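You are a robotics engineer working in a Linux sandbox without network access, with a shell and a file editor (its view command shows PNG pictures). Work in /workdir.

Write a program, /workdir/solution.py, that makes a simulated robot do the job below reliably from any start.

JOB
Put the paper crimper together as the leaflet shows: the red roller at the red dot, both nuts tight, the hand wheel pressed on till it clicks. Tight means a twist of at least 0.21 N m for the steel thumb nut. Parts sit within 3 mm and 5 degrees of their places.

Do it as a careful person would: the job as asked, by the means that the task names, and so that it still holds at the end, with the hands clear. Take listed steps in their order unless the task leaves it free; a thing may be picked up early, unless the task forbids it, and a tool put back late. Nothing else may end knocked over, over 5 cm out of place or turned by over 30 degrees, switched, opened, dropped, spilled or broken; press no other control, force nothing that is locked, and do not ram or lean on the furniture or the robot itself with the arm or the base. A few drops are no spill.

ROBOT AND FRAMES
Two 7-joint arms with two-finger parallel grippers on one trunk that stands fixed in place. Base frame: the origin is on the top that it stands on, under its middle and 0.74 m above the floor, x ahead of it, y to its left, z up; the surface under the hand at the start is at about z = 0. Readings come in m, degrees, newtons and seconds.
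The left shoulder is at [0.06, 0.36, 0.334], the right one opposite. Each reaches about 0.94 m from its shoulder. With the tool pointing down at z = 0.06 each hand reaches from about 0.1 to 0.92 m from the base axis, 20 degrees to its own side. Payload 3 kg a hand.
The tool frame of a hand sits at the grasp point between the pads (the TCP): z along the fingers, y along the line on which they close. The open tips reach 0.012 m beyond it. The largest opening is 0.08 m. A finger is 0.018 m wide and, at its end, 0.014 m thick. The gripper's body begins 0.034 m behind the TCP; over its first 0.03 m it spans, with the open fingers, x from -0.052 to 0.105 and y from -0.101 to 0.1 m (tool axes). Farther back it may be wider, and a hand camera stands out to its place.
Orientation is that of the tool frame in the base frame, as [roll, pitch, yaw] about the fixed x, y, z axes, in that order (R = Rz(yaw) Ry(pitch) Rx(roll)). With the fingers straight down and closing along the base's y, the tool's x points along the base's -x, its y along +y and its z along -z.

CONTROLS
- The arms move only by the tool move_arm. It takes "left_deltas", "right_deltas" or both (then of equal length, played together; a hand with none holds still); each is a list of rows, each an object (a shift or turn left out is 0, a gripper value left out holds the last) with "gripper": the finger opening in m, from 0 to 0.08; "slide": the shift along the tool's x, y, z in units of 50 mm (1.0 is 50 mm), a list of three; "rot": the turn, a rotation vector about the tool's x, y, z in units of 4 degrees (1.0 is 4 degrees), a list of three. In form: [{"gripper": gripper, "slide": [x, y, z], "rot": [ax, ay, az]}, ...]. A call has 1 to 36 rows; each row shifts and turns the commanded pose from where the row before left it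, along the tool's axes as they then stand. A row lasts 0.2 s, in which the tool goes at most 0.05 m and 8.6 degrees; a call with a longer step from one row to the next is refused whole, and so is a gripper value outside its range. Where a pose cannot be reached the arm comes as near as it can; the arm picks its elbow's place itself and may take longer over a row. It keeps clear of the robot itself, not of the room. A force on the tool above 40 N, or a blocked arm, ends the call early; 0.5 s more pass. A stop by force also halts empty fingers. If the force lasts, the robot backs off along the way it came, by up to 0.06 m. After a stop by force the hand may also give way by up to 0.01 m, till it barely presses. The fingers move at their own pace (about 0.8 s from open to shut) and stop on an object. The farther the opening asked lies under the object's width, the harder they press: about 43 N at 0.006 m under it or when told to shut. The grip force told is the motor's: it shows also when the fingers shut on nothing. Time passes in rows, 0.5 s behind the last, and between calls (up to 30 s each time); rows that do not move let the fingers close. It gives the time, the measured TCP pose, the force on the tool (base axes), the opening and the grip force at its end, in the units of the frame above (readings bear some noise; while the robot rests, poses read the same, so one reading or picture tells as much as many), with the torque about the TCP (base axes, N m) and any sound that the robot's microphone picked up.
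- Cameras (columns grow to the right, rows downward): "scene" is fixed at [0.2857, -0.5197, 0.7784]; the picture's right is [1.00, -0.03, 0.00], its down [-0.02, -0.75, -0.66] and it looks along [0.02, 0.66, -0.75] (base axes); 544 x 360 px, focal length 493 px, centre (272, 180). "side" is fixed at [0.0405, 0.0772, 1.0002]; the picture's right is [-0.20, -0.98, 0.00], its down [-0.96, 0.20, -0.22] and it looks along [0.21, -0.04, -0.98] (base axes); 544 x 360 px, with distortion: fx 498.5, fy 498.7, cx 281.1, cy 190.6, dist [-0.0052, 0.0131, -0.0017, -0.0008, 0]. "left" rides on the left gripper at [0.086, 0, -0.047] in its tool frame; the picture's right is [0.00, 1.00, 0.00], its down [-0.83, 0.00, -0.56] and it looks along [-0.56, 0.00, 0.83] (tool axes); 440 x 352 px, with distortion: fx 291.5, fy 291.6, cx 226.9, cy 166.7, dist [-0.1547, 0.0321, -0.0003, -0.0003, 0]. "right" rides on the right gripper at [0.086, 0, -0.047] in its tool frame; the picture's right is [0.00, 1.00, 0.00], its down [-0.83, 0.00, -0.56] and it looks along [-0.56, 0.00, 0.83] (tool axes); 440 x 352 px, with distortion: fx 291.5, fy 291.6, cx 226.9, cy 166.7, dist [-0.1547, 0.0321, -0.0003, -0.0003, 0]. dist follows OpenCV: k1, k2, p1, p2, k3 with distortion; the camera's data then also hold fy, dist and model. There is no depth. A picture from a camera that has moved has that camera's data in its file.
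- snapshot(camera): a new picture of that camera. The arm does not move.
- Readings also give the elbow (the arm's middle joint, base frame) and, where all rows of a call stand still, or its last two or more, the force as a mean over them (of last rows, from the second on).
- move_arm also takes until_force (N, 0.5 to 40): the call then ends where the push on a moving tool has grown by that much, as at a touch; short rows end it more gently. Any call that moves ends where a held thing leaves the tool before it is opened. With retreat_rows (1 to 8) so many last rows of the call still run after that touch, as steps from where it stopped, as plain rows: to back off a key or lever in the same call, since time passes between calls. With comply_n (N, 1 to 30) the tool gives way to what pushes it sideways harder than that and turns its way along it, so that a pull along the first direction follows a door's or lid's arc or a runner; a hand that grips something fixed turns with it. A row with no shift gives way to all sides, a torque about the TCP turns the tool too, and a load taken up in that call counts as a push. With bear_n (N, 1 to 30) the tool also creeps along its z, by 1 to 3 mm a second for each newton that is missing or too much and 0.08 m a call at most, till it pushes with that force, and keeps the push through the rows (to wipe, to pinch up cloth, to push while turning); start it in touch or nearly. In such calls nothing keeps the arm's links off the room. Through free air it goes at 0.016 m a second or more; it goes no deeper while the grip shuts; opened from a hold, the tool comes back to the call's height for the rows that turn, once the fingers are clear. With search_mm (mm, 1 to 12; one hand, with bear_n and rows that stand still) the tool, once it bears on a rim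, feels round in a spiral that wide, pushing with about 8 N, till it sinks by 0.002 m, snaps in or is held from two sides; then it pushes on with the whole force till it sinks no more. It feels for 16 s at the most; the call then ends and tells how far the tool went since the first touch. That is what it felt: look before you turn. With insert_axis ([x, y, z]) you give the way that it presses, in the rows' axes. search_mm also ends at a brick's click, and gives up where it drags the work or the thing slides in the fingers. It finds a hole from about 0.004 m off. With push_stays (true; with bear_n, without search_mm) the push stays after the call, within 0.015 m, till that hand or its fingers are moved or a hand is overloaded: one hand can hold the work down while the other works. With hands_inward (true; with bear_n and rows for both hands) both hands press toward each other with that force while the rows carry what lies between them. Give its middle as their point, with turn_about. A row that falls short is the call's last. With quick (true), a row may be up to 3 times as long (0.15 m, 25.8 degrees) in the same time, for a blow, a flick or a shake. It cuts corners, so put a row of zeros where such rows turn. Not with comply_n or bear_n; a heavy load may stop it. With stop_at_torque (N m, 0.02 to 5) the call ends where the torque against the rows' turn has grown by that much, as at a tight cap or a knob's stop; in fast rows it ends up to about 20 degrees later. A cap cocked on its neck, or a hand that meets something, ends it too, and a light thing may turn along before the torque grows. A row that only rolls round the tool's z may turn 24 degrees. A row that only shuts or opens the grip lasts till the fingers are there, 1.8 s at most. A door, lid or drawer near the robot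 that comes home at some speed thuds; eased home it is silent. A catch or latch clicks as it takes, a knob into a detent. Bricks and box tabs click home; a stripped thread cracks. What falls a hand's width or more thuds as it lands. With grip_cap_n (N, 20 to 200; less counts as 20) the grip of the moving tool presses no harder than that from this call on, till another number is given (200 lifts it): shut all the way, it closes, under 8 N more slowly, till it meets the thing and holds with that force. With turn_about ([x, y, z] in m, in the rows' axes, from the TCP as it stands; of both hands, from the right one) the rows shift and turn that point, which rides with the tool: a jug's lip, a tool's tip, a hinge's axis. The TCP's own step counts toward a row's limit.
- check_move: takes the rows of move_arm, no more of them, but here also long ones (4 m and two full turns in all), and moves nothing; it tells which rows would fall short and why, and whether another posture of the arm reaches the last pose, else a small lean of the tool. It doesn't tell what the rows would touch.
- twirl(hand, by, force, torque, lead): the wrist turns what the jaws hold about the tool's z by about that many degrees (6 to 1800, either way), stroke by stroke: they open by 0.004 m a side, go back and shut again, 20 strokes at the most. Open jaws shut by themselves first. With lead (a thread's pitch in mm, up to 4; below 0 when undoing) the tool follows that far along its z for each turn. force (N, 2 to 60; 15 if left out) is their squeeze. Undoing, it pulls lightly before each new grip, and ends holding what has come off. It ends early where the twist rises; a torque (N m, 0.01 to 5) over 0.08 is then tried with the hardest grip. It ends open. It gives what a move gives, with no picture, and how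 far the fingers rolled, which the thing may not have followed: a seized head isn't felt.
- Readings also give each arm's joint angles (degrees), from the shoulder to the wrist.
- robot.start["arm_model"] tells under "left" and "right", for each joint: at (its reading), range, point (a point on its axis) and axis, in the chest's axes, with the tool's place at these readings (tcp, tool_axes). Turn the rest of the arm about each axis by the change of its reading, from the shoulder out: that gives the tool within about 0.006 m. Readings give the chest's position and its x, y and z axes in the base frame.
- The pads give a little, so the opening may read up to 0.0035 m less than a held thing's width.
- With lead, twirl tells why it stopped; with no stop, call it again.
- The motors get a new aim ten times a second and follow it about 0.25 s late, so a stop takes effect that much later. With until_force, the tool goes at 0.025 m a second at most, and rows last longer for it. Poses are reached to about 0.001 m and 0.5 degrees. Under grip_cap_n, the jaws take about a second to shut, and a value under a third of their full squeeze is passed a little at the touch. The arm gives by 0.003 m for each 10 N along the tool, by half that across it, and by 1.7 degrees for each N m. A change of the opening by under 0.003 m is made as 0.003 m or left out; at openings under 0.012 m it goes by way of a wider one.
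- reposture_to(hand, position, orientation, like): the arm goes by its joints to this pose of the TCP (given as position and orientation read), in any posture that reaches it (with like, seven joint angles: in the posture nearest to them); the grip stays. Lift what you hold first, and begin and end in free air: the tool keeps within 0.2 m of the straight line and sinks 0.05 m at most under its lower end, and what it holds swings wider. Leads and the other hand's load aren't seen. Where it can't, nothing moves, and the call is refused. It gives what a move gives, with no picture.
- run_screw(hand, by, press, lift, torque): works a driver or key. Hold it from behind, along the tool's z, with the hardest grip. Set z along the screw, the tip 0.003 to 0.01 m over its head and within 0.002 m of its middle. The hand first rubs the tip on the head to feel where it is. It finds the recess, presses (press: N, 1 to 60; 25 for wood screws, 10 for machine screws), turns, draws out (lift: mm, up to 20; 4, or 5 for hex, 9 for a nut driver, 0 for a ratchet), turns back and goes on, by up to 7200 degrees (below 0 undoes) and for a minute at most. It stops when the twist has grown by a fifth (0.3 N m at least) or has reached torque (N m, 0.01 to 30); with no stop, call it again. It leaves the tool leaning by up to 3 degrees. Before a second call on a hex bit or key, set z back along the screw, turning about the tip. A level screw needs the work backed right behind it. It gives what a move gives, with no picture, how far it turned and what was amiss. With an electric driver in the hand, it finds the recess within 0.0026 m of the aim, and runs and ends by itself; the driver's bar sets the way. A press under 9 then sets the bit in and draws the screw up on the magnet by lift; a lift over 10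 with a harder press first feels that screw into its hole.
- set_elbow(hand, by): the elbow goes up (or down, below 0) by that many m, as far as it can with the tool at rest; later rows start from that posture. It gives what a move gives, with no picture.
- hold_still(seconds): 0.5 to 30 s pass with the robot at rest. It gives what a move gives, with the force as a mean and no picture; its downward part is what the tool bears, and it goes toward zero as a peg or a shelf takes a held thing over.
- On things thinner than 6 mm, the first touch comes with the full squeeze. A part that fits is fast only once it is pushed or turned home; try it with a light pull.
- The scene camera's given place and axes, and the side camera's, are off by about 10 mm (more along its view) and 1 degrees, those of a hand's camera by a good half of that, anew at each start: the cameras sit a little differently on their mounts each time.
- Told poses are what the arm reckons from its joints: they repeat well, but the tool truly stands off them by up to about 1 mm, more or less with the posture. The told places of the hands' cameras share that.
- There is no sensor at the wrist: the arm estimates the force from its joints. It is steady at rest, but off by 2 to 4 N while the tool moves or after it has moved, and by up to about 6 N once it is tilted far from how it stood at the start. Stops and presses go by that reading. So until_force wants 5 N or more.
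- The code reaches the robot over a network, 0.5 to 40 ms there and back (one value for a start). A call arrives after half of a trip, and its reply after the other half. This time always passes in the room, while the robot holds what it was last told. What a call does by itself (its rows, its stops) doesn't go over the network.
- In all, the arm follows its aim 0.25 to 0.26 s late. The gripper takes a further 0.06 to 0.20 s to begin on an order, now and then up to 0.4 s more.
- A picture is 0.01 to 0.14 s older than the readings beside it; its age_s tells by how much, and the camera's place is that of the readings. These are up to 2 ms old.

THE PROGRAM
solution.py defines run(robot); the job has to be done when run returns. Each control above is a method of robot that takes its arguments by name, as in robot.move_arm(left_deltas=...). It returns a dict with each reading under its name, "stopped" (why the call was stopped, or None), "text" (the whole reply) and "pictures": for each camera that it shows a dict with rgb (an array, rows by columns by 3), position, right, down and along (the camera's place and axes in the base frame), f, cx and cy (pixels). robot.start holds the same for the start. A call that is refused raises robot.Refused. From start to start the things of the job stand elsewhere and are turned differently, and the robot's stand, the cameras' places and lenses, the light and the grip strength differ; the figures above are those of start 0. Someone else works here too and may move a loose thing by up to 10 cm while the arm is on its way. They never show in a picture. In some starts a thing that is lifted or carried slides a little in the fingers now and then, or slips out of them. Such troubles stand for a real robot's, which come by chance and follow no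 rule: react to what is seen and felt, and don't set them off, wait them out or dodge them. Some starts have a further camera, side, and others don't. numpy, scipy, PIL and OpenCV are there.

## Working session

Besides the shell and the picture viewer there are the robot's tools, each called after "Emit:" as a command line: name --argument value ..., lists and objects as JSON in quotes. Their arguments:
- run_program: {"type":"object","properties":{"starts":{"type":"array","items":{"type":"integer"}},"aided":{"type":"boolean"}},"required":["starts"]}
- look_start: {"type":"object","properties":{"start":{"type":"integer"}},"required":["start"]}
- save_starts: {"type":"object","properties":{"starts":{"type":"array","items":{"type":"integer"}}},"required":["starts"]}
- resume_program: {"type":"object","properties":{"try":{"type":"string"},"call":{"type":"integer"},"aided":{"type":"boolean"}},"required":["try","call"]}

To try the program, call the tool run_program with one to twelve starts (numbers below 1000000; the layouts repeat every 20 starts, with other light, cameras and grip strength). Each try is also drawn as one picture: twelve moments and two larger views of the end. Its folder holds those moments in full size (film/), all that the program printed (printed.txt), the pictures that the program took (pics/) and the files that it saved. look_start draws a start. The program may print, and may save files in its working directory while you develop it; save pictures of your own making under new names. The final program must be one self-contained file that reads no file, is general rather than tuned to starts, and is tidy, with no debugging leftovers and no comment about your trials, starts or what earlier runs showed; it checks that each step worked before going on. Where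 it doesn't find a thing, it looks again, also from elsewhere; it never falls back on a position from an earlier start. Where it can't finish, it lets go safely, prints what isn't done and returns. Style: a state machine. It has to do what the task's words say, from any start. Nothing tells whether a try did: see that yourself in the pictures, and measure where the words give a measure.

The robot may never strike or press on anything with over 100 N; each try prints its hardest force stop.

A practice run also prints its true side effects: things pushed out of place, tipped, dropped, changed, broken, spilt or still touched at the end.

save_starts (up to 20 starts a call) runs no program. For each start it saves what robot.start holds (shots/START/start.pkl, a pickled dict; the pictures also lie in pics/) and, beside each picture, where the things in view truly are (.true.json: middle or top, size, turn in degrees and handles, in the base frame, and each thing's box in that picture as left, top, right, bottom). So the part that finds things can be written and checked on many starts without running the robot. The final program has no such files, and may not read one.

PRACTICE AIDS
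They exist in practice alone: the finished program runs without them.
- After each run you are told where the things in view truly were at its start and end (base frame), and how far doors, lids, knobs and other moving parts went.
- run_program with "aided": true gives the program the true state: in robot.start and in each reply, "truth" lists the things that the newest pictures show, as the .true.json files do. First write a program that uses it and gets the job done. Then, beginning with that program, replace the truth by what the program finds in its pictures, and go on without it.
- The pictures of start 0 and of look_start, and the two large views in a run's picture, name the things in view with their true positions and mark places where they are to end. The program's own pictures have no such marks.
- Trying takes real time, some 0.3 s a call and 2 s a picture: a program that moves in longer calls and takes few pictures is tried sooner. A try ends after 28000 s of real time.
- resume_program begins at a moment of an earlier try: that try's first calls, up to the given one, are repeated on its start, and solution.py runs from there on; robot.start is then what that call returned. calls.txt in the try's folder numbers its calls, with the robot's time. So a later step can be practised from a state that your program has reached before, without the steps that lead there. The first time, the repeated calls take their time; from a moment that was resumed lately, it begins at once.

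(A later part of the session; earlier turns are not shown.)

```bash
cd /workdir && ls -la . src && cat build.sh && cat src/00_head.py src/05_dims.py src/10_view.py
```

```text
.:
total 128
drwxr-xr-x  8 agent agent  4096 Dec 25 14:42 .
drwxr-xr-x 22 root  root   4096 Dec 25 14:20 ..
-rwxr-xr-x  1 agent agent   110 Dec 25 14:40 build.sh
-rw-r--r--  1 agent agent  1781 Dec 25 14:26 cam.py
-rw-r--r--  1 agent agent   667 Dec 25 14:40 data.py
-rw-r--r--  1 agent agent  3327 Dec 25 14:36 dev_collect.py
-rw-r--r--  1 agent agent   639 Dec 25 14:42 draw.py
-rw-r--r--  1 agent agent 24857 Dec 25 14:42 k.py
-rw-r--r--  1 agent agent  2127 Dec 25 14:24 lib0.py
-rw-r--r--  1 agent agent   899 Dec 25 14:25 mont.py
drwxr-xr-x  2 agent agent  4096 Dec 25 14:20 pics
drwxr-xr-x 24 agent agent  4096 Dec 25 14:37 runs
drwxr-xr-x 22 agent agent  4096 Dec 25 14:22 shots
-rw-r--r--  1 agent agent 24857 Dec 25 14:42 solution.py
drwxr-xr-x  2 agent agent  4096 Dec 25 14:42 src
drwxr-xr-x  3 agent agent  4096 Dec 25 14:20 start0
-rw-r--r--  1 agent agent  1243 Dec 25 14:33 t_kin.py
-rw-r--r--  1 agent agent   689 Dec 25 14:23 truth.py
drwxr-xr-x  2 agent agent  4096 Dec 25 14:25 v

src:
total 48
drwxr-xr-x 2 agent agent 4096 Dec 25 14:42 .
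drwxr-xr-x 8 agent agent 4096 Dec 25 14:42 ..
-rw-r--r-- 1 agent agent 2411 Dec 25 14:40 00_head.py
-rw-r--r-- 1 agent agent  201 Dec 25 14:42 05_dims.py
-rw-r--r-- 1 agent agent 5628 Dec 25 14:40 10_view.py
-rw-r--r-- 1 agent agent 7043 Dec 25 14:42 15_shapes.py
-rw-r--r-- 1 agent agent 5625 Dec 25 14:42 20_fit.py
-rw-r--r-- 1 agent agent 1476 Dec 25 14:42 25_find.py
-rw-r--r-- 1 agent agent 2473 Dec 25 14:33 40_kin.py
#!/bin/sh
cd /workdir; cat src/*.py > k.py; cp k.py solution.py
for f in "$@"; do cat $f >> solution.py; done
"""Assembles the paper crimper that the leaflet shows."""

import itertools
import math
from dataclasses import dataclass, field, replace
from functools import cached_property

import cv2
import numpy as np
from scipy import ndimage
from scipy.spatial.transform import Rotation

MM = 0.001
X, Y, Z = np.eye(3)
DOWN = np.diag([-1.0, 1.0, -1.0])


def unit(v):
    return v / np.maximum(np.linalg.norm(v, axis=-1, keepdims=True), 1e-12)


def turn(rotvec):
    """The rotation matrix of a rotation vector in radians."""
    return cv2.Rodrigues(np.asarray(rotvec, float))[0]


def about(axis, degrees):
    return turn(np.asarray(axis) * math.radians(degrees))


def rotvec_of(R):
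    return Rotation.from_matrix(R).as_rotvec()


def heading(degrees):
    return np.array([math.cos(math.radians(degrees)), math.sin(math.radians(degrees)), 0.0])


def bearing(v):
    return math.degrees(math.atan2(v[1], v[0]))


def wrap(degrees):
    return (degrees + 180.0) % 360.0 - 180.0


def angle_between(a, b):
    return math.degrees(math.acos(np.clip(unit(a) @ unit(b), -1.0, 1.0)))


def swing(a, b):
    """The shortest rotation that takes direction a to direction b."""
    return about(unit(np.cross(a, b)), angle_between(a, b))


def flat(v):
    """The distance in the table's plane."""
    return math.hypot(v[0], v[1])


def tool_axes(yaw, pitch=0.0):
    """Fingers down, the camera looking toward yaw; pitch raises its gaze."""
    return about(Z, yaw) @ about(Y, -pitch) @ DOWN


@dataclass
class Pose:
    p: np.ndarray
    R: np.ndarray

    def __matmul__(self, other):
        return Pose(self.p + self.R @ other.p, self.R @ other.R)

    def inverse(self):
        return Pose(-self.R.T @ self.p, self.R.T)

    def place(self, points):
        return self.p + np.asarray(points) @ self.R.T

    def local(self, points):
        return (np.asarray(points) - self.p) @ self.R

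    def shifted(self, by):
        return Pose(self.p + by, self.R)

    def toward(self, other, share):
        spin = rotvec_of(self.R.T @ other.R)
        return Pose(self.p + share * (other.p - self.p), self.R @ turn(share * spin))

    def apart(self, other):
        """The distance and the angle in degrees to another pose."""
        spin = rotvec_of(self.R.T @ other.R)
        return np.linalg.norm(other.p - self.p), math.degrees(np.linalg.norm(spin))

    @property
    def axis(self):
        return self.R[:, 2]


# ---------------------------------------------------------------- the bench

AREA = ((0.09, 0.66), (-0.30, 0.50))
FAINT = 0.025
MOUNT_DOUBT = np.array([5 * MM, 5 * MM, 8 * MM, 0.015, 0.015, 0.015])


# ---------------------------------------------------------------- pictures

def finger_boxes(opening):
    """The two fingers as boxes (low corner, high corner) in the tool frame."""
    half = opening / 2
    boxes = []
    for side in (1, -1):
        for inner, outer, wide, near, far in ((0.0, 0.015, 0.009, 0.012, -0.008),
                                              (0.004, 0.022, 0.010, -0.008, -0.018),
                                              (0.009, 0.028, 0.011, -0.018, -0.034)):
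            ys = sorted((side * (half + inner), side * (half + outer)))
            boxes.append(((-wide, ys[0], far), (wide, ys[1], near)))
    return np.array(boxes)


def box_corners(box):
    return np.array(list(itertools.product(*zip(*box))))


def sample(image, uv):
    """The picture's values at the places uv, whatever the shape of that array."""
    places = uv.reshape(-1, uv.shape[-2], 2).astype(np.float32)
    values = cv2.remap(image, places, None, cv2.INTER_LINEAR, borderMode=cv2.BORDER_CONSTANT)
    return values.reshape(uv.shape[:-1] + image.shape[2:])


def ramp(values, low, high):
    return np.clip((values - low) / (high - low), 0.0, 1.0)


class Mount:
    """What is learnt about a hand camera: how it truly sits, and how it sees grey."""

    def __init__(self):
        self.error = np.zeros(6)
        self.grey = None


class View:
    """A picture of a hand camera, with the pose of that hand."""

    def __init__(self, picture, mount, tool, opening):
        axes = np.array([picture["right"], picture["down"], picture["along"]], float).T
        self.told = Pose(np.array(picture["position"], float), Rotation.from_matrix(axes).as_matrix())
        self.mount, self.tool = mount, tool
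        self.focal = np.array([picture["f"], picture.get("fy", picture["f"])], float)
        self.centre = np.array([picture["cx"], picture["cy"]], float)
        self.lens = np.array(picture.get("dist", np.zeros(5)), float)
        self.rgb = np.asarray(picture["rgb"], np.float32)
        self.opening = opening
        self.cues = {}

    @property
    def eye(self):
        return self.told @ Pose(self.mount.error[:3], turn(self.mount.error[3:]))

    def project(self, points):
        q = self.eye.local(points)
        x, y = (np.clip(q[..., i] / np.maximum(q[..., 2], 1e-3), -1.3, 1.3) for i in (0, 1))
        k1, k2, p1, p2, k3 = self.lens
        r = x * x + y * y
        radial = 1 + r * (k1 + r * (k2 + r * k3))
        bent = np.stack([x * radial + 2 * p1 * x * y + p2 * (r + 2 * x * x),
                         y * radial + p1 * (r + 2 * y * y) + 2 * p2 * x * y], -1)
        return self.centre + self.focal * bent

    def slopes(self, points):
        """The points' places in the picture, and how these move per metre along x, y and z."""
        uv = self.project(points[:, None] + 1e-4 * np.eye(4, 3, -1))
        return uv[:, 0], (uv[:, 1:] - uv[:, :1]) / 1e-4

    @cached_property
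    def open(self):
        """1 where the picture shows the room, 0 on the fingers and at the border."""
        mask = np.zeros(self.rgb.shape[:2], np.uint8)
        mask[3:-3, 3:-3] = 1
        grow = np.array([[-1.0], [1.0]]) * (0.7 * MM if self.mount.error.any() else 6 * MM)
        for box in finger_boxes(self.opening):
            outline = cv2.convexHull(self.project(self.tool.place(box_corners(box + grow))).astype(np.int32))
            cv2.fillConvexPoly(mask, outline, 0)
        return mask.astype(np.float32)

    def shows(self, points):
        return sample(self.open, self.project(points)) > 0.9

    def table_colour(self):
        """The median colour of the work area, most of which is bare table."""
        places = np.array(list(itertools.product(np.arange(*AREA[0], 0.01), np.arange(*AREA[1], 0.01), [0.0])))
        return np.median(sample(self.rgb, self.project(places))[self.shows(places)], axis=0)

    @cached_property
    def image(self):
        """The picture, scaled so that the table is about 1 in all three colours."""
        return cv2.GaussianBlur(self.rgb, (0, 0), 0.6) / self.mount.grey.astype(np.float32)

    @cached_property
    def grain(self):
        """Per pixel: the edge's doubled direction as a vector, of length near 1 at a clear edge."""
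        dx, dy = (cv2.Scharr(self.image, cv2.CV_32F, i, 1 - i) / 32 for i in (1, 0))
        xx, yy, xy = (dx * dx).mean(2), (dy * dy).mean(2), (dx * dy).mean(2)
        return np.dstack([xx - yy, 2 * xy]) / (xx + yy + FAINT ** 2)[..., None]

    def cue(self, name):
        """A map from 0 to 1 of how much each pixel looks like the named material."""
        if name not in self.cues:
            r, g, b = cv2.split(self.image + np.float32(0.03))
            warmth, yellowness = (r - b) / r, (g - b) / np.maximum(r - b, 0.05)
            self.cues[name] = {
                "green": lambda: ramp((g - r) / g, 0.06, 0.16) * ramp((g - b) / g, 0.0, 0.06),
                "red": lambda: ramp((r - g) / r, 0.2, 0.4) * ramp(yellowness, 0.3, 0.15),
                "wood": lambda: ramp(warmth, 0.2, 0.35) * ramp(yellowness, 0.25, 0.35) * ramp(yellowness, 0.66, 0.58),
                "brass": lambda: ramp(warmth, 0.2, 0.45) * ramp(yellowness, 0.53, 0.62),
                "dark": lambda: ramp(cv2.max(r, g), 0.8, 0.55),
                "paper": lambda: ramp(g, 1.1, 1.3) * ramp(warmth, 0.35, 0.25),
                "pale": lambda: (ramp(cv2.GaussianBlur(np.linalg.norm(self.grain, axis=2), (0, 0), 2.0), 0.1, 0.6)
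                                 * ramp((np.maximum(r, g) - np.minimum(r, b)) / g, 0.35, 0.2) * ramp(g, 0.4, 0.6)),
            }[name]().astype(np.float32)
        return self.cues[name]
```

```bash
cd /workdir && cat src/15_shapes.py src/20_fit.py src/25_find.py src/40_kin.py data.py draw.py mont.py dev_collect.py
```

```text
# ---------------------------------------------------------------- the parts

def circle(x, y, z, radius, step=1.6 * MM):
    """Points on a level circle and their tangents."""
    angles = np.linspace(0, 2 * np.pi, max(16, round(2 * np.pi * radius / step)), endpoint=False)
    cos, sin, zero = np.cos(angles), np.sin(angles), np.zeros_like(angles)
    return np.stack([x + radius * cos, y + radius * sin, z + zero], 1), np.stack([-sin, cos, zero], 1)


def segment(a, b, step=4 * MM):
    """Points along a straight edge and their tangents."""
    a, b = np.array(a, float), np.array(b, float)
    count = max(2, round(np.linalg.norm(b - a) / step))
    shares = (np.arange(count)[:, None] + 0.5) / count
    return a + shares * (b - a), np.tile(unit(b - a), (count, 1))


def rim(half_x, half_y, z, corner):
    """The four straight sides of a level rectangle with rounded corners."""
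    return ([segment((corner - half_x, y, z), (half_x - corner, y, z)) for y in (-half_y, half_y)]
            + [segment((x, corner - half_y, z), (x, half_y - corner, z)) for x in (-half_x, half_x)])


@dataclass(eq=False)
class Shape:
    """A rigid thing as upright cylinders (x, y, bottom, top, radius), boxes and visible edges."""

    name: str
    cue: str
    rounds: np.ndarray
    boxes: np.ndarray
    lines: list
    tilts: tuple = (0,)
    is_round: bool = False

    @cached_property
    def edges(self):
        return tuple(np.vstack(column) for column in zip(*self.lines))

    @cached_property
    def skin(self):
        """Points all over the surface, 4 mm apart at most."""
        points = []
        for x, y, bottom, top, radius in self.rounds:
            heights = np.linspace(bottom, top, math.ceil((top - bottom) / (4 * MM)) + 1)
            points += [circle(x, y, z, radius, 4 * MM)[0] for z in heights]
            points += [circle(x, y, z, r, 5 * MM)[0] for z in (bottom, top)
                       for r in np.arange(radius - 5 * MM, 0, -5 * MM)]
        for low, high in self.boxes:
            ticks = [np.linspace(a, b, math.ceil((b - a) / (5 * MM)) + 1) for a, b in zip(low, high)]
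            grid = np.stack(np.meshgrid(*ticks), -1).reshape(-1, 3)
            points.append(grid[((grid == low) | (grid == high)).any(1)])
        return np.vstack(points)

    @cached_property
    def size(self):
        return np.linalg.norm(self.skin, axis=1).max()

    @cached_property
    def half(self):
        return self.skin[:, 2].max()

    @cached_property
    def radius(self):
        return self.rounds[:, 4].max()

    def outline(self, eye):
        """The edges as seen from eye, with the contour lines of the cylinders."""
        lines = [self.edges]
        for x, y, bottom, top, radius in self.rounds:
            away = math.hypot(eye[0] - x, eye[1] - y)
            if away > 1.5 * radius:
                for side in (1, -1):
                    angle = math.atan2(eye[1] - y, eye[0] - x) + side * math.acos(radius / away)
                    foot = (x + radius * math.cos(angle), y + radius * math.sin(angle))
                    lines.append(segment((*foot, bottom), (*foot, top), 2 * MM))
        return tuple(np.vstack(column) for column in zip(*lines))

    def hides(self, points, eye, grow):
        """Which of the points lie behind this shape, seen from eye."""
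        ray = eye - points
        ray[np.abs(ray) < 1e-9] = 1e-9
        hidden = np.zeros(len(points), bool)
        for x, y, bottom, top, radius in self.rounds:
            u, v = points[:, 0] - x, points[:, 1] - y
            a = ray[:, 0] ** 2 + ray[:, 1] ** 2
            middle = -(u * ray[:, 0] + v * ray[:, 1]) / a
            spread = np.sqrt(np.maximum(middle ** 2 - (u * u + v * v - (radius + grow) ** 2) / a, 0))
            ends = np.sort((np.array([[bottom - grow], [top + grow]]) - points[:, 2]) / ray[:, 2], 0)
            hidden |= np.maximum(np.maximum(ends[0], middle - spread), 0) < np.minimum(ends[1], middle + spread)
        for low, high in self.boxes:
            a, b = (low - grow - points) / ray, (high + grow - points) / ray
            hidden |= np.maximum(np.minimum(a, b).max(1), 0) < np.maximum(a, b).min(1)
        return hidden


def lathe(name, cue, steps, bores=(0, 0), tilts=(0,)):
    """A round part from its steps (length, radius) in mm, from the foot up, about its middle."""
    levels = np.cumsum([0] + [length for length, _ in steps]) * MM
    levels -= levels[-1] / 2
    rounds = np.array([(0, 0, levels[i], levels[i + 1], radius * MM) for i, (_, radius) in enumerate(steps)])
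    lines = [circle(0, 0, z, radius) for _, _, bottom, top, radius in rounds for z in (bottom, top)]
    lines += [circle(0, 0, z, bore * MM) for z, bore in zip(levels[[0, -1]], bores) if bore]
    return Shape(name, cue, rounds, np.zeros((0, 2, 3)), lines, tilts, is_round=True)


def slab(name, cue, size, corner, marks, rounds=(), boxes=()):
    """A flat part from its size, the circles (x, y, radius) on its top and what is added, in mm."""
    half = np.array(size) * MM / 2
    lines = rim(half[0], half[1], half[2], corner * MM) + rim(half[0], half[1], -half[2], corner * MM)
    lines += [circle(x * MM, y * MM, half[2], radius * MM) for x, y, radius in marks]
    return Shape(name, cue, np.array(rounds).reshape(-1, 5) * MM,
                 np.array([(-half, half), *np.array(boxes).reshape(-1, 2, 3) * MM]), lines)


# The base's x runs from the red roller's hole to the other one.
BASE = slab("base", "green", (168, 64, 18), 4, [(-15.5, 0, 7.1), (15.5, 0, 7.1), (-15.5, 22, 5)],
            rounds=[(x, 0, 9, 115, 4) for x in (-66, 66)], boxes=[((-106, -11, -9), (106, 11, -5))])
PLATE = slab("plate", "green", (164, 40, 10), 9, [(-66, 0, 4.9), (-15.5, 0, 7.1), (15.5, 0, 7.1), (66, 0, 4.9)])
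BLOCK = slab("parts block", "wood", (110, 110, 26), 5, [(-31, -31, 7), (31, -31, 7), (-31, 31, 5)])
BUSH = lathe("bush", "brass", [(6, 6.5), (10, 10.5)], (4.5, 4.5), (0, 180, 90, 56))
NUT = lathe("nut", "pale", [(7, 9), (11, 14)], (4.5, 4.5), (0, 180, 90, 54))
WHEEL = lathe("hand wheel", "dark", [(13, 11), (14, 25.3)], (4.2, 0), (0, 180, 42))
SLEEVE = lathe("sleeve", "dark", [(80, 9)], (5, 5), (0, 90))
DRIVE = lathe("red roller", "red", [(20, 4), (70, 14.7), (34, 4)], tilts=(0, 90))
IDLER = lathe("idle roller", "pale", [(20, 4), (70, 14.7), (20, 4)], tilts=(0, 90))


@dataclass(eq=False)
class Thing:
    shape: Shape
    pose: Pose
    fixed: bool = False
    score: float = 0.0

    @property
    def skin(self):
        return self.pose.place(self.shape.skin)

    @property
    def tilt(self):
        return angle_between(self.pose.axis, Z)

    def end(self, side):
        """The middle of its top (1) or of its foot (-1)."""
        return self.pose.p + side * self.shape.half * self.pose.axis


def resting(shape, place, floor, tilt=0.0, yaw=0.0):
    """The shape lying on a floor with its middle over place and its top leaning toward yaw."""
    R = about(Z, yaw) @ about(Y, tilt)
    return Thing(shape, Pose(np.array([place[0], place[1], floor - (shape.skin @ R[2]).min()]), R))


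# ---------------------------------------------------------------- fitting shapes to pictures

def freedom(shifts=(), spins=()):
    """The ways in which a fit may move a thing, as columns scaled to the doubt in each.

    Shifts are vectors in m, spins are vectors in degrees.
    """
    return np.array([np.r_[shift, 0, 0, 0] for shift in shifts]
                    + [np.r_[0, 0, 0, np.radians(spin)] for spin in spins]).reshape(-1, 6).T


def on_floor(thing, doubt=5 * MM):
    """A thing at rest can slide, and turn about the vertical."""
    return freedom([X * doubt, Y * doubt], [Z * 10])


def visible_edges(thing, view, others):
    """The thing's edges in a picture: points, pixels, normals, and pixels per metre along x, y, z."""
    eye = view.eye.p
    own_eye = thing.pose.local(eye)
    points, tangents = thing.shape.outline(own_eye)
    keep = ~thing.shape.hides(points, own_eye, -0.25 * MM)
    points, tangents = thing.pose.place(points[keep]), tangents[keep] @ thing.pose.R.T
    keep = np.ones(len(points), bool)
    sight = unit(thing.pose.p - eye)
    for other in others:
        near = np.linalg.norm(np.cross(other.pose.p - eye, sight)) < other.shape.size + thing.shape.size
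        if near and other is not thing:
            keep &= ~other.shape.hides(other.pose.local(points), other.pose.local(eye), -0.5 * MM)
    uv, slopes = view.slopes(points)
    keep &= sample(view.open, uv) > 0.9
    along = unit(np.einsum("ni,nij->nj", tangents[keep], slopes[keep]))
    return points[keep], uv[keep], along[:, ::-1] * [1, -1], slopes[keep]


def alignment(view, uv, normals):
    """From -1 to 1: whether the picture has an edge across these normals at these pixels."""
    doubled = np.stack([normals[:, 0] ** 2 - normals[:, 1] ** 2, 2 * normals[:, 0] * normals[:, 1]], 1)
    return (sample(view.grain, uv) * doubled).sum(-1)


def nearest_edges(view, uv, normals, reach):
    """How many pixels along each normal the picture's edge lies, and how far to trust it."""
    steps = np.arange(-math.ceil(3 * reach) - 2, math.ceil(3 * reach) + 3) / 2
    profile = sample(view.image, uv[:, None] + steps[:, None] * normals[:, None])
    rise = np.sqrt(((profile[:, 2:] - profile[:, :-2]) ** 2).mean(2))
    before, here, after = rise[:, :-2], rise[:, 1:-1], rise[:, 2:]
    appeal = (here >= before) * (here > after) * np.sqrt(here) * np.exp(-0.5 * (steps[2:-2] / reach) ** 2)
    best = np.arange(len(uv)), appeal.argmax(1)
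    bend = np.maximum(2 * here[best] - before[best] - after[best], 1e-6)
    offsets = steps[2:-2][best[1]] + np.clip((after[best] - before[best]) / bend, -1, 1) / 4
    trust = np.maximum(alignment(view, uv + offsets[:, None] * normals, normals), 0) * (appeal[best] > 0)
    return offsets, trust


def fit(things, ways, views, others=(), reaches=(3, 2, 1.5, 1, 1), mount=None):
    """Moves the things, each in its ways, till their edges match the pictures; with them a mount."""
    ends = np.cumsum([0] + [way.shape[1] for way in ways] + [6 if mount else 0])
    moved = np.zeros(ends[-1])
    if mount:
        moved[-6:] = mount.error / MOUNT_DOUBT
    for reach in reaches:
        normal, pull = np.eye(len(moved)), -moved.copy()
        for (i, thing), view in itertools.product(enumerate(things), views):
            points, uv, normals, slopes = visible_edges(thing, view, others)
            if len(points) < 6:
                continue
            offsets, trust = nearest_edges(view, uv, normals, reach)
            rate = np.einsum("nij,nj->ni", slopes, normals)
            J = np.zeros((len(points), len(moved)))
            J[:, ends[i]:ends[i + 1]] = np.hstack([rate, np.cross(points - thing.pose.p, rate)]) @ ways[i]
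            if view.mount is mount:
                eye = view.eye
                J[:, -6:] = -np.hstack([rate @ eye.R, np.cross(points - eye.p, rate) @ eye.R]) * MOUNT_DOUBT
            weight = trust / (1 + (offsets / (0.7 * reach)) ** 2)
            normal += J.T @ (J * weight[:, None])
            pull += J.T @ (weight * offsets)
        step = np.linalg.solve(normal, pull)
        moved += step
        for i, thing in enumerate(things):
            change = ways[i] @ step[ends[i]:ends[i + 1]]
            thing.pose = Pose(thing.pose.p + change[:3], turn(change[3:]) @ thing.pose.R)
        if mount:
            mount.error = moved[-6:] * MOUNT_DOUBT


def agreement(thing, views, others=()):
    """From 0 to 1: the share of the thing's visible edges that the pictures bear out."""
    total, count = 0.0, 10
    for view in views:
        _, uv, normals, _ = visible_edges(thing, view, others)
        if len(uv):
            offsets, trust = nearest_edges(view, uv, normals, 1.0)
            total += (trust * np.exp(-0.5 * (offsets / 0.8) ** 2)).sum()
            count += len(uv)
    return total / count


def best_shift(thing, shifts, views, others=()):
    """The shift among those given at which the edges match best, and how well they do."""
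    total, count = np.zeros(len(shifts)), 10
    for view in views:
        _, uv, normals, slopes = visible_edges(thing, view, others)
        if len(uv):
            total += alignment(view, uv + np.einsum("mi,nij->mnj", shifts, slopes), normals).sum(1)
            count += len(uv)
    return shifts[total.argmax()], total.max() / count


def lattice(*spans):
    """All sums of steps along some directions; each span is (direction, reach, step)."""
    lines = [np.arange(-round(reach / step), round(reach / step) + 1)[:, None] * step * direction
             for direction, reach, step in spans]
    return np.array([sum(parts) for parts in itertools.product(*lines)])


# ---------------------------------------------------------------- finding things

CELL = 2 * MM
GRID = np.stack(np.meshgrid(np.arange(*AREA[0], CELL), np.arange(*AREA[1], CELL), [0.0], indexing="ij"), -1)[:, :, 0]


def consensus(views, cue, height, grid=GRID):
    """A map of the bench: how much the pictures agree on that material at that height."""
    total, seen = np.zeros(grid.shape[:2]), np.zeros(grid.shape[:2])
    for view in views:
        uv = view.project(grid + height * Z)
        shown = sample(view.open, uv)
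        total += shown * sample(view.cue(cue), uv)
        seen += shown
    return total / (seen + 0.5)


def patches(views, shape, height):
    """Rectangular patches of a flat shape's material and size, as first guesses of its pose."""
    mask = ndimage.binary_fill_holes(consensus(views, shape.cue, height) > 0.45)
    width, length = np.sort(shape.boxes[0, 1, :2]) * 2
    labels, count = ndimage.label(ndimage.binary_opening(mask, iterations=round(0.3 * width / CELL)))
    found = []
    for label in range(1, count + 1):
        centre, sides, yaw = cv2.minAreaRect(GRID[labels == label][:, :2].astype(np.float32))
        if np.allclose(np.sort(sides), (width, length), atol=0.35 * width):
            misfit = np.abs(np.sort(sides) - (width, length)).sum()
            found.append((misfit, resting(shape, centre, 0.0, yaw=yaw + 90 * (sides[1] > sides[0]))))
    return [thing for _, thing in sorted(found, key=lambda pair: pair[0])]


class Chain:
    """The joints of one arm: where its links are, and which angles reach a pose."""

    def __init__(self, model, chest):
        self.rest = np.array(model["at"], float)
        self.low, self.high = np.array(model["range"], float).T
        self.points = chest.place(model["point"])
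        self.axes = unit(np.array(model["axis"], float) @ chest.R.T)
        self.tool = Pose(chest.place(model["tcp"]),
                         Rotation.from_matrix(chest.R @ np.array(model["tool_axes"]).T).as_matrix())

    def forward(self, q):
        """The tool's pose, with a point on each joint's axis and that axis."""
        R, shift = np.eye(3), np.zeros(3)
        points, axes = np.empty((7, 3)), np.empty((7, 3))
        for i, change in enumerate(np.radians(q - self.rest)):
            points[i], axes[i] = R @ self.points[i] + shift, R @ self.axes[i]
            R = R @ turn(self.axes[i] * change)
            shift = points[i] - R @ self.points[i]
        return Pose(R @ self.tool.p + shift, R @ self.tool.R), points, axes

    def reach(self, q, goal, free=slice(None), rounds=40):
        """The least change of the free joints that brings the tool to goal, or None."""
        q = np.array(q, float)
        for _ in range(rounds):
            tool, points, axes = self.forward(q)
            error = np.r_[goal.p - tool.p, cv2.Rodrigues(goal.R @ tool.R.T)[0].ravel()]
            if np.abs(error).max() < 3e-4:
                return q
            J = np.hstack([np.cross(axes, tool.p - points), axes]).T[:, free]
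            step = np.degrees(J.T @ np.linalg.solve(J @ J.T + 1e-4 * np.eye(6), error))
            q[free] += step * min(1.0, 25.0 / np.abs(step).max())
        return None

    def room_to_limits(self, q):
        return min((q - self.low).min(), (self.high - q).min())

    def posture(self, goal, swivel):
        """The elbow-up posture for goal with the third joint at swivel, or None."""
        shoulder = self.points[0]
        azimuth = bearing(goal.p - 0.2 * goal.axis - shoulder) * np.sign(self.axes[0, 2])
        q = np.array([azimuth - swivel, 0.0, swivel, 130.0, 0.0, 50.0, 0.0])
        tool, _, axes = self.forward(q)
        q[6] = math.degrees(rotvec_of(swing(goal.axis, tool.axis) @ goal.R @ tool.R.T) @ axes[6])
        q = self.reach(q, goal, [0, 1, 3, 4, 5, 6])
        if q is not None:
            middle = (self.low[6] + self.high[6]) / 2
            q[6] = middle + wrap(q[6] - middle)
        return q
from k import *
import k as K, pickle, glob, truth
STARTS=[0,1,2,4,6,7,9,11,12,13,15,16,17]
def load(i):
    f=f'runs/011_start{i}/views.pkl' if i!=6 else 'runs/010_start6/views.pkl'
    raw=pickle.load(open('/workdir/'+f,'rb'))
    mounts={'left':Mount(),'right':Mount()}
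    vs=[]; tr={}
    for x in raw:
        v=View(x['pic'],mounts[x['hand']],Pose(x['p'],x['R']),x['w']); v.tag=x['tag']; v.hand=x['hand']; vs.append(v)
        for t in x['truth']: tr[(t['name'],tuple(t['centre']))]=t
    for h in mounts:
        mounts[h].grey=np.median([v.table_colour() for v in vs if v.hand==h and v.tag=='survey'],axis=0)
    return vs,mounts,[tr[k] for k in sorted(tr)]
from k import *
def overlay(v,things,others=None,sc=3,crop=None,size=60):
    im=cv2.resize(np.clip(v.image[:,:,::-1]*130,0,255).astype(np.uint8),None,fx=sc,fy=sc,interpolation=cv2.INTER_CUBIC)
    for t in things:
        _,uv,_,_=visible_edges(t,v,things if others is None else others)
        for u in (uv+0.5)*sc-0.5: cv2.circle(im,(int(round(u[0]*8)),int(round(u[1]*8))),6,(255,0,255),-1,cv2.LINE_AA,3)
    if crop is not None:
        c=v.project(np.array(crop))*sc; im=cv2.copyMakeBorder(im,*[size*sc]*4,0)
        x,y=np.clip(c.astype(int),0,[440*sc,352*sc]); im=im[y:y+2*size*sc,x:x+2*size*sc]
    return np.ascontiguousarray(im)
import pickle,cv2,numpy as np,glob,sys
def load(f):
    if f.endswith('.pkl'): return pickle.load(open(f,'rb'))[0]['rgb'][:,:,::-1]
    return cv2.imread(f)
def mont(fs,out,cols=3,sc=1.4,flip=False,label=True):
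    ims=[]
    for f in fs:
        im=load(f) if isinstance(f,str) else f
        if flip: im=im[::-1,::-1]
        im=cv2.resize(np.ascontiguousarray(im),None,fx=sc,fy=sc,interpolation=cv2.INTER_CUBIC)
        if label and isinstance(f,str): cv2.putText(im,f.split('/')[-1],(5,18),0,0.6,(0,255,255),1)
        ims.append(im)
    H=max(i.shape[0] for i in ims);W=max(i.shape[1] for i in ims)
    rows=(len(ims)+cols-1)//cols
    M=np.zeros((rows*H,cols*W,3),np.uint8)
    for k,im in enumerate(ims): M[k//cols*H:k//cols*H+im.shape[0],k%cols*W:k%cols*W+im.shape[1]]=im
    cv2.imwrite(out,M)
if __name__=='__main__':
    mont(sys.argv[4:],sys.argv[1],int(sys.argv[2]),float(sys.argv[3]))
import pickle
TR=[]
class Arm0:
    def __init__(s,robot,name):
        s.r=robot; s.name=name; s.take(robot.start); s.aim=s.tool
        st=robot.start
        s.chain=Chain(st['arm_model'][name],Pose(np.array(st['chest position']),np.array(st['chest axes']).T))
    def take(s,r):
        n=s.name; s.last=r
        s.tool=Pose(np.array(r[n+'_position']),Rotation.from_euler('xyz',r[n+'_orientation'],degrees=True).as_matrix())
        s.q=np.array(r[n+'_joint angles']); s.w=r[n+'_gripper_width']
    def line(s,goal):
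        d,a=s.aim.apart(goal); n=max(1,math.ceil(max(d/0.045,a/8)))
        rows=[];cur=s.aim
        for i in range(1,n+1):
            nx=s.aim.toward(goal,i/n); rel=cur.inverse()@nx
            rows.append({'slide':(rel.p/0.05).tolist(),'rot':(np.degrees(rotvec_of(rel.R))/4).tolist()}); cur=nx
        r=s.r.move_arm(**{s.name+'_deltas':rows+[{}]}); s.take(r); s.aim=goal
        if r['stopped']: print('STOP',r['stopped']); s.aim=s.tool
        e=s.tool.apart(goal)
        if e[0]>0.003 or e[1]>1.5: print('short',s.name,goal.p,e,s.q); s.aim=s.tool
    def rep(s,goal,sw=0):
        q=s.chain.posture(goal,sw)
        try:
            r=s.r.reposture_to(hand=s.name,position=goal.p.tolist(),orientation=Rotation.from_matrix(goal.R).as_euler('xyz',degrees=True).tolist(),like=q.tolist())
        except s.r.Refused as e:
            print('refused',s.name,goal.p,e); return
        s.take(r); s.aim=s.tool
        if r['stopped']: print('STOP',r['stopped'])
        if np.abs(s.q-q).max()>6: print('posture',q.round(),s.q)
    def snap(s,tag,out):
        r=s.r.snapshot(camera=s.name); TR.append(r['truth'] if isinstance(r['truth'],list) else r['truth']['things'])
        out.append(dict(tag=tag,truth=TR[-1],hand=s.name,pic=r['pictures'][s.name],p=s.tool.p,R=s.tool.R,w=s.w,q=s.q))
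def P(x,y,z,yaw,pitch=0): return Pose(np.array([x,y,z]),tool_axes(yaw,pitch))
def run(robot):
    L,R=Arm0(robot,'left'),Arm0(robot,'right'); out=[]
    L.line(Pose(np.array([L.tool.p[0],L.tool.p[1],0.45]),L.tool.R))
    L.line(P(.36,.37,.55,0)); L.line(P(.30,.38,.62,90))
    R.line(P(.42,-.15,.33,0))
    R.rep(P(.32,-.15,.3,0,-10))
    for p in ((.32,-.15,.3,0,-10),(.32,.05,.3,0,-10),(.32,.2,.3,0,-10),(.34,.17,.3,90,-10),(.38,-.0,.3,90,-10),(.38,-.18,.3,90,-10),(.42,-.12,.3,180,-10),(.42,.12,.3,180,-10),(.38,.12,.3,235,-10)):
        R.line(P(*p)); R.snap('survey',out)
    seen={}
    for x in TR:
        for t in x: seen[(t['name'],tuple(t['centre']))]=t
    parts=[t for t in seen.values() if t['name'] in ('brass bush','steel thumb nut') or (t['tilt'] and 'roller' in t['name'])]
    parts.sort(key=lambda t:-t['centre'][1])
    rp=[t for t in parts if math.hypot(t['centre'][0]-.06,t['centre'][1]+.36)<0.72 and math.hypot(t['centre'][0]-.06,t['centre'][1]+.36)>0.3 and t['centre'][0]>0.17]
    R.line(P(.36,.05,.22,170))
    for yaw,pp in ((150,rp),(20,rp[::-1])):
        for t in pp:
            R.line(P(min(t['centre'][0],0.5),t['centre'][1],.16,yaw)); R.snap('close',out)
    R.line(P(.35,.0,.3,0))
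    R.rep(P(.32,-.36,.45,0))
    L.line(P(.38,.36,.36,0))
    L.rep(P(.34,.36,.3,0,-10),25)
    for p in ((.34,.36,.3,0,-10),(.34,.17,.3,0,-10),(.4,.33,.3,-90,-10),(.46,.33,.3,-170,-10),(.46,.15,.3,-170,-10)):
        L.line(P(*p)); L.snap('survey',out)
    pickle.dump(out,open('views.pkl','wb'))
```

View /workdir/start0/pics/000_scene.png

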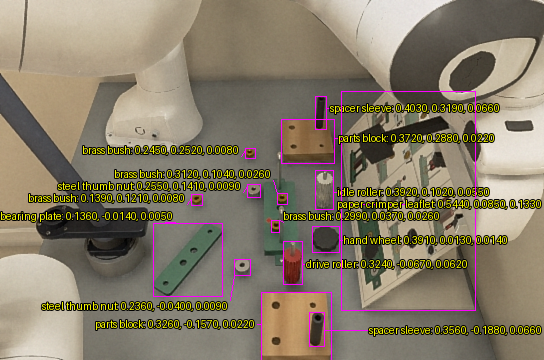

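```bash
cd /workdir && ls v runs && head -c 5000 v/truth.txt && cat truth.py
```

```text
runs:
002_start7
003_start0
004_start0
005_start7
006_start12
007_start8
008_start8
009_start0
009_start1
010_start6
011_start0
011_start1
011_start11
011_start12
011_start13
011_start15
011_start16
011_start17
011_start2
011_start4
011_start7
011_start9

v:
leaf.png
m.png
scene_0.png
scene_12.png
scene_18.png
scene_6.png
side_0.png
side_12.png
side_18.png
side_6.png
truth.txt
--- 0 ['scene', 'right', 'left', 'side'] [0.4668, 0.2502, 0.3153] [0.4844, -0.1774, 0.3828] [0.0, 0.0002, 0.3341]
   bearing plate [0.136, -0.014, 0.005] [0.164, 0.04, 0.01] -123.0  
   brass bush [0.139, 0.121, 0.008] [0.021, 0.021, 0.016] -125.0  
   brass bush [0.245, 0.252, 0.008] [0.021, 0.021, 0.016] -53.0  
   brass bush [0.299, 0.037, 0.026] [0.021, 0.021, 0.016] 121.0  
   brass bush [0.312, 0.104, 0.026] [0.021, 0.021, 0.016] 16.0  
   brass thumb nut [0.408, -0.33, 0.009] [0.028, 0.028, 0.018] 90.0  
   drive roller [0.324, -0.067, 0.062] [0.03, 0.03, 0.124] -95.0  
   hand wheel [0.391, 0.013, 0.014] [0.052, 0.052, 0.027] -32.0  
   idle roller [0.392, 0.102, 0.055] [0.03, 0.03, 0.11] 166.0  
   paper crimper leaflet [0.544, 0.085, 0.133] [0.42, 0.193, 0.265] -91.0  
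   parts block [0.326, -0.157, 0.022] [0.11, 0.11, 0.044] -91.0  
   parts block [0.372, 0.288, 0.022] [0.11, 0.11, 0.044] -89.0  
   spacer sleeve [0.356, -0.188, 0.066] [0.018, 0.018, 0.08] -91.0  
   spacer sleeve [0.403, 0.319, 0.066] [0.018, 0.018, 0.08] -89.0  
   steel thumb nut [0.236, -0.04, 0.009] [0.028, 0.028, 0.018] 131.0  
   steel thumb nut [0.255, 0.141, 0.009] [0.028, 0.028, 0.018] -146.0  
--- 1 ['scene', 'right', 'left', 'side'] [0.5132, 0.4335, 0.2971] [0.5573, -0.0493, 0.3418] [0.0001, -0.0001, 0.334]
   bearing plate [0.18, -0.016, 0.005]  -29.0  
   brass bush [0.281, 0.294, 0.026]  -114.0  
   brass bush [0.313, 0.08, 0.008]  52.0  
   brass bush [0.378, -0.003, 0.008]  -138.0  
   brass bush [0.466, 0.127, 0.008]  35.0  
   brass thumb nut [0.508, -0.28, 0.009]  90.0  
   drive roller [0.505, 0.08, 0.062]  88.0  
   hand wheel [0.495, 0.191, 0.014]  -9.0  
   idle roller [0.353, 0.253, 0.055]  -15.0  
   paper crimper leaflet [0.642, 0.167, 0.133]  -91.0  
   parts block [0.415, 0.372, 0.022]  -63.0  
   parts block [0.455, -0.094, 0.022]  -91.0  
   spacer sleeve [0.429, 0.414, 0.066]  -63.0  
   spacer sleeve [0.486, -0.125, 0.066]  -91.0  
   steel thumb nut [0.279, 0.287, 0.009]  23.0  
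   steel thumb nut [0.341, -0.057, 0.009]  97.0  
--- 2 ['scene', 'right', 'left', 'side'] [0.4081, 0.3717, 0.3917] [0.6586, -0.1487, 0.386] [-0.0, -0.0001, 0.3342]
   bearing plate [0.169, -0.02, 0.005]  -156.0  
   brass bush [0.294, 0.239, 0.008]  -37.0  
   brass bush [0.311, 0.343, 0.008]  -34.0  
   brass bush [0.41, 0.109, 0.026]  -33.0  
   brass bush [0.558, -0.193, 0.008]  5.0  
   brass thumb nut [0.508, -0.33, 0.009]  90.0  
   drive roller [0.489, -0.103, 0.068]  -102.0  
   hand wheel [0.494, 0.029, 0.014]  113.0  
   idle roller [0.481, 0.276, 0.061]  -73.0  
   paper crimper leaflet [0.642, 0.076, 0.133]  -90.0  
   parts block [0.443, 0.296, 0.022]  -73.0  
   parts block [0.452, -0.127, 0.022]  -102.0  
   spacer sleeve [0.463, 0.335, 0.066]  -73.0  
   spacer sleeve [0.476, -0.163, 0.066]  -102.0  
   steel thumb nut [0.303, -0.048, 0.009]  103.0  
   steel thumb nut [0.472, 0.154, 0.009]  -165.0  
--- 3 ['scene', 'right', 'left', 'side'] [0.3272, 0.4675, 0.3495] [0.5429, 0.0913, 0.3497] [-0.0001, 0.0001, 0.334]
   bearing plate [0.227, 0.289, 0.005]  80.0  
   brass bush [0.275, 0.255, 0.008]  -58.0  
   brass bush [0.414, 0.144, 0.026]  54.0  
   brass bush [0.439, 0.189, 0.026]  -82.0  
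   brass bush [0.472, 0.151, 0.008]  93.0  
   drive roller [0.472, 0.082, 0.062]  -95.0  
   hand wheel [0.499, 0.253, 0.014]  -10.0  
   idle roller [0.428, 0.267, 0.055]  3.0  
   paper crimper leaflet [0.646, 0.189, 0.133]  -89.0  
   parts block [0.456, -0.075, 0.022]  -82.0  
   parts block [0.456, 0.394, 0.022]  -98.0  
   spacer sleeve [0.491, -0.101, 0.066]  -82.0  
   spacer sleeve [0.491, 0.42, 0.066]  -98.0  
   steel thumb nut [0.251, -0.007, 0.009]  -79.0  
   steel thumb nut [0.349, 0.387, 0.009]  -178.0  
--- 4 ['scene', 'right', 'left', 'side'] [0.5374, 0.4205, 0.3829] [0.5788, -0.0427, 0.3996] [-0.0001, 0.0, 0.334]
   bearing plate [0.255, 0.231, 0.005]  118.0  
   brass bush [0.23, -0.013, 0.008]  151.0  
   brass bush [0.253, 0.044, 0.008]  -15.0  
   brass bush [0.34, 0.095, 0.008]  7.0  
   brass bush [0.39, 0.14, 0.026]  163.0  
   drive roller [0.399, -0.025, 0.066]  76.0  
   hand wheel [0.487, 0.048, 0.014]  132.0  
   idle roller [0.363, 0.209, 0.055]  4.0  
   paper crimper leaflet [0.649, 0.086, 0.133]  -91.0  
   parts block [0.388, -0.144, 0.022]  -74.0  
   parts block [0.458, 0.314, 0.022]  -108.0  
   spacer sleeve [0.426, -0.165, 0.066]  -74.0  
   spacer sleeve [0.497, 0.333, 0.066]  -108.0  
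   steel thumb nut [0.318, 0.007, 0.009]  -175.0  
   steel thumb nut [0.329, 0.367, 0.009]  -8.0  
--- 5 ['scene', 'right', 'left', 'side'] [0.5537, 0.3256, 0.3112] [0.6604, -0.2176, 0.3309] [0.0001, 0.0, 0.334]
   bearing plate [0.184, 0.052, 0.005]  -31.0  
   brass bush [0.242, 0.1, 0.008]  8.0  
   brass bush [0.321, -0.085, 0.008]  -56.0  
   brass bush [0.487, -0.241, 0.008]  -168.0  
   brass thumb nut [0.508, -0.33, 0.009]  90.0  
   drive roller [0.508, -0.056, 0.062]  149.0  
   handimport json,glob,pickle
def things(i):
    out={}
    for f in sorted(glob.glob(f'/workdir/shots/{i}/pics/*.true.json')):
        for t in json.load(open(f))['things']:
            out[(t['name'],tuple(t['centre']))]=t
    return [out[k] for k in sorted(out)]
if __name__=='__main__':
  for i in range(20):
    d=pickle.load(open(f'shots/{i}/start.pkl','rb'))
    print('---',i,list(d['pictures']),d['left_position'],d['right_position'],d['chest position'])
    for t in things(i):
        print('  ',t['name'],t['centre'],t['size'] if i==0 or t['tilt'] else '',t['yaw'],t['tilt'] or '',{k:v for k,v in t.items() if k not in('name','centre','size','yaw','tilt','box','foot_top_z')} or '')
```

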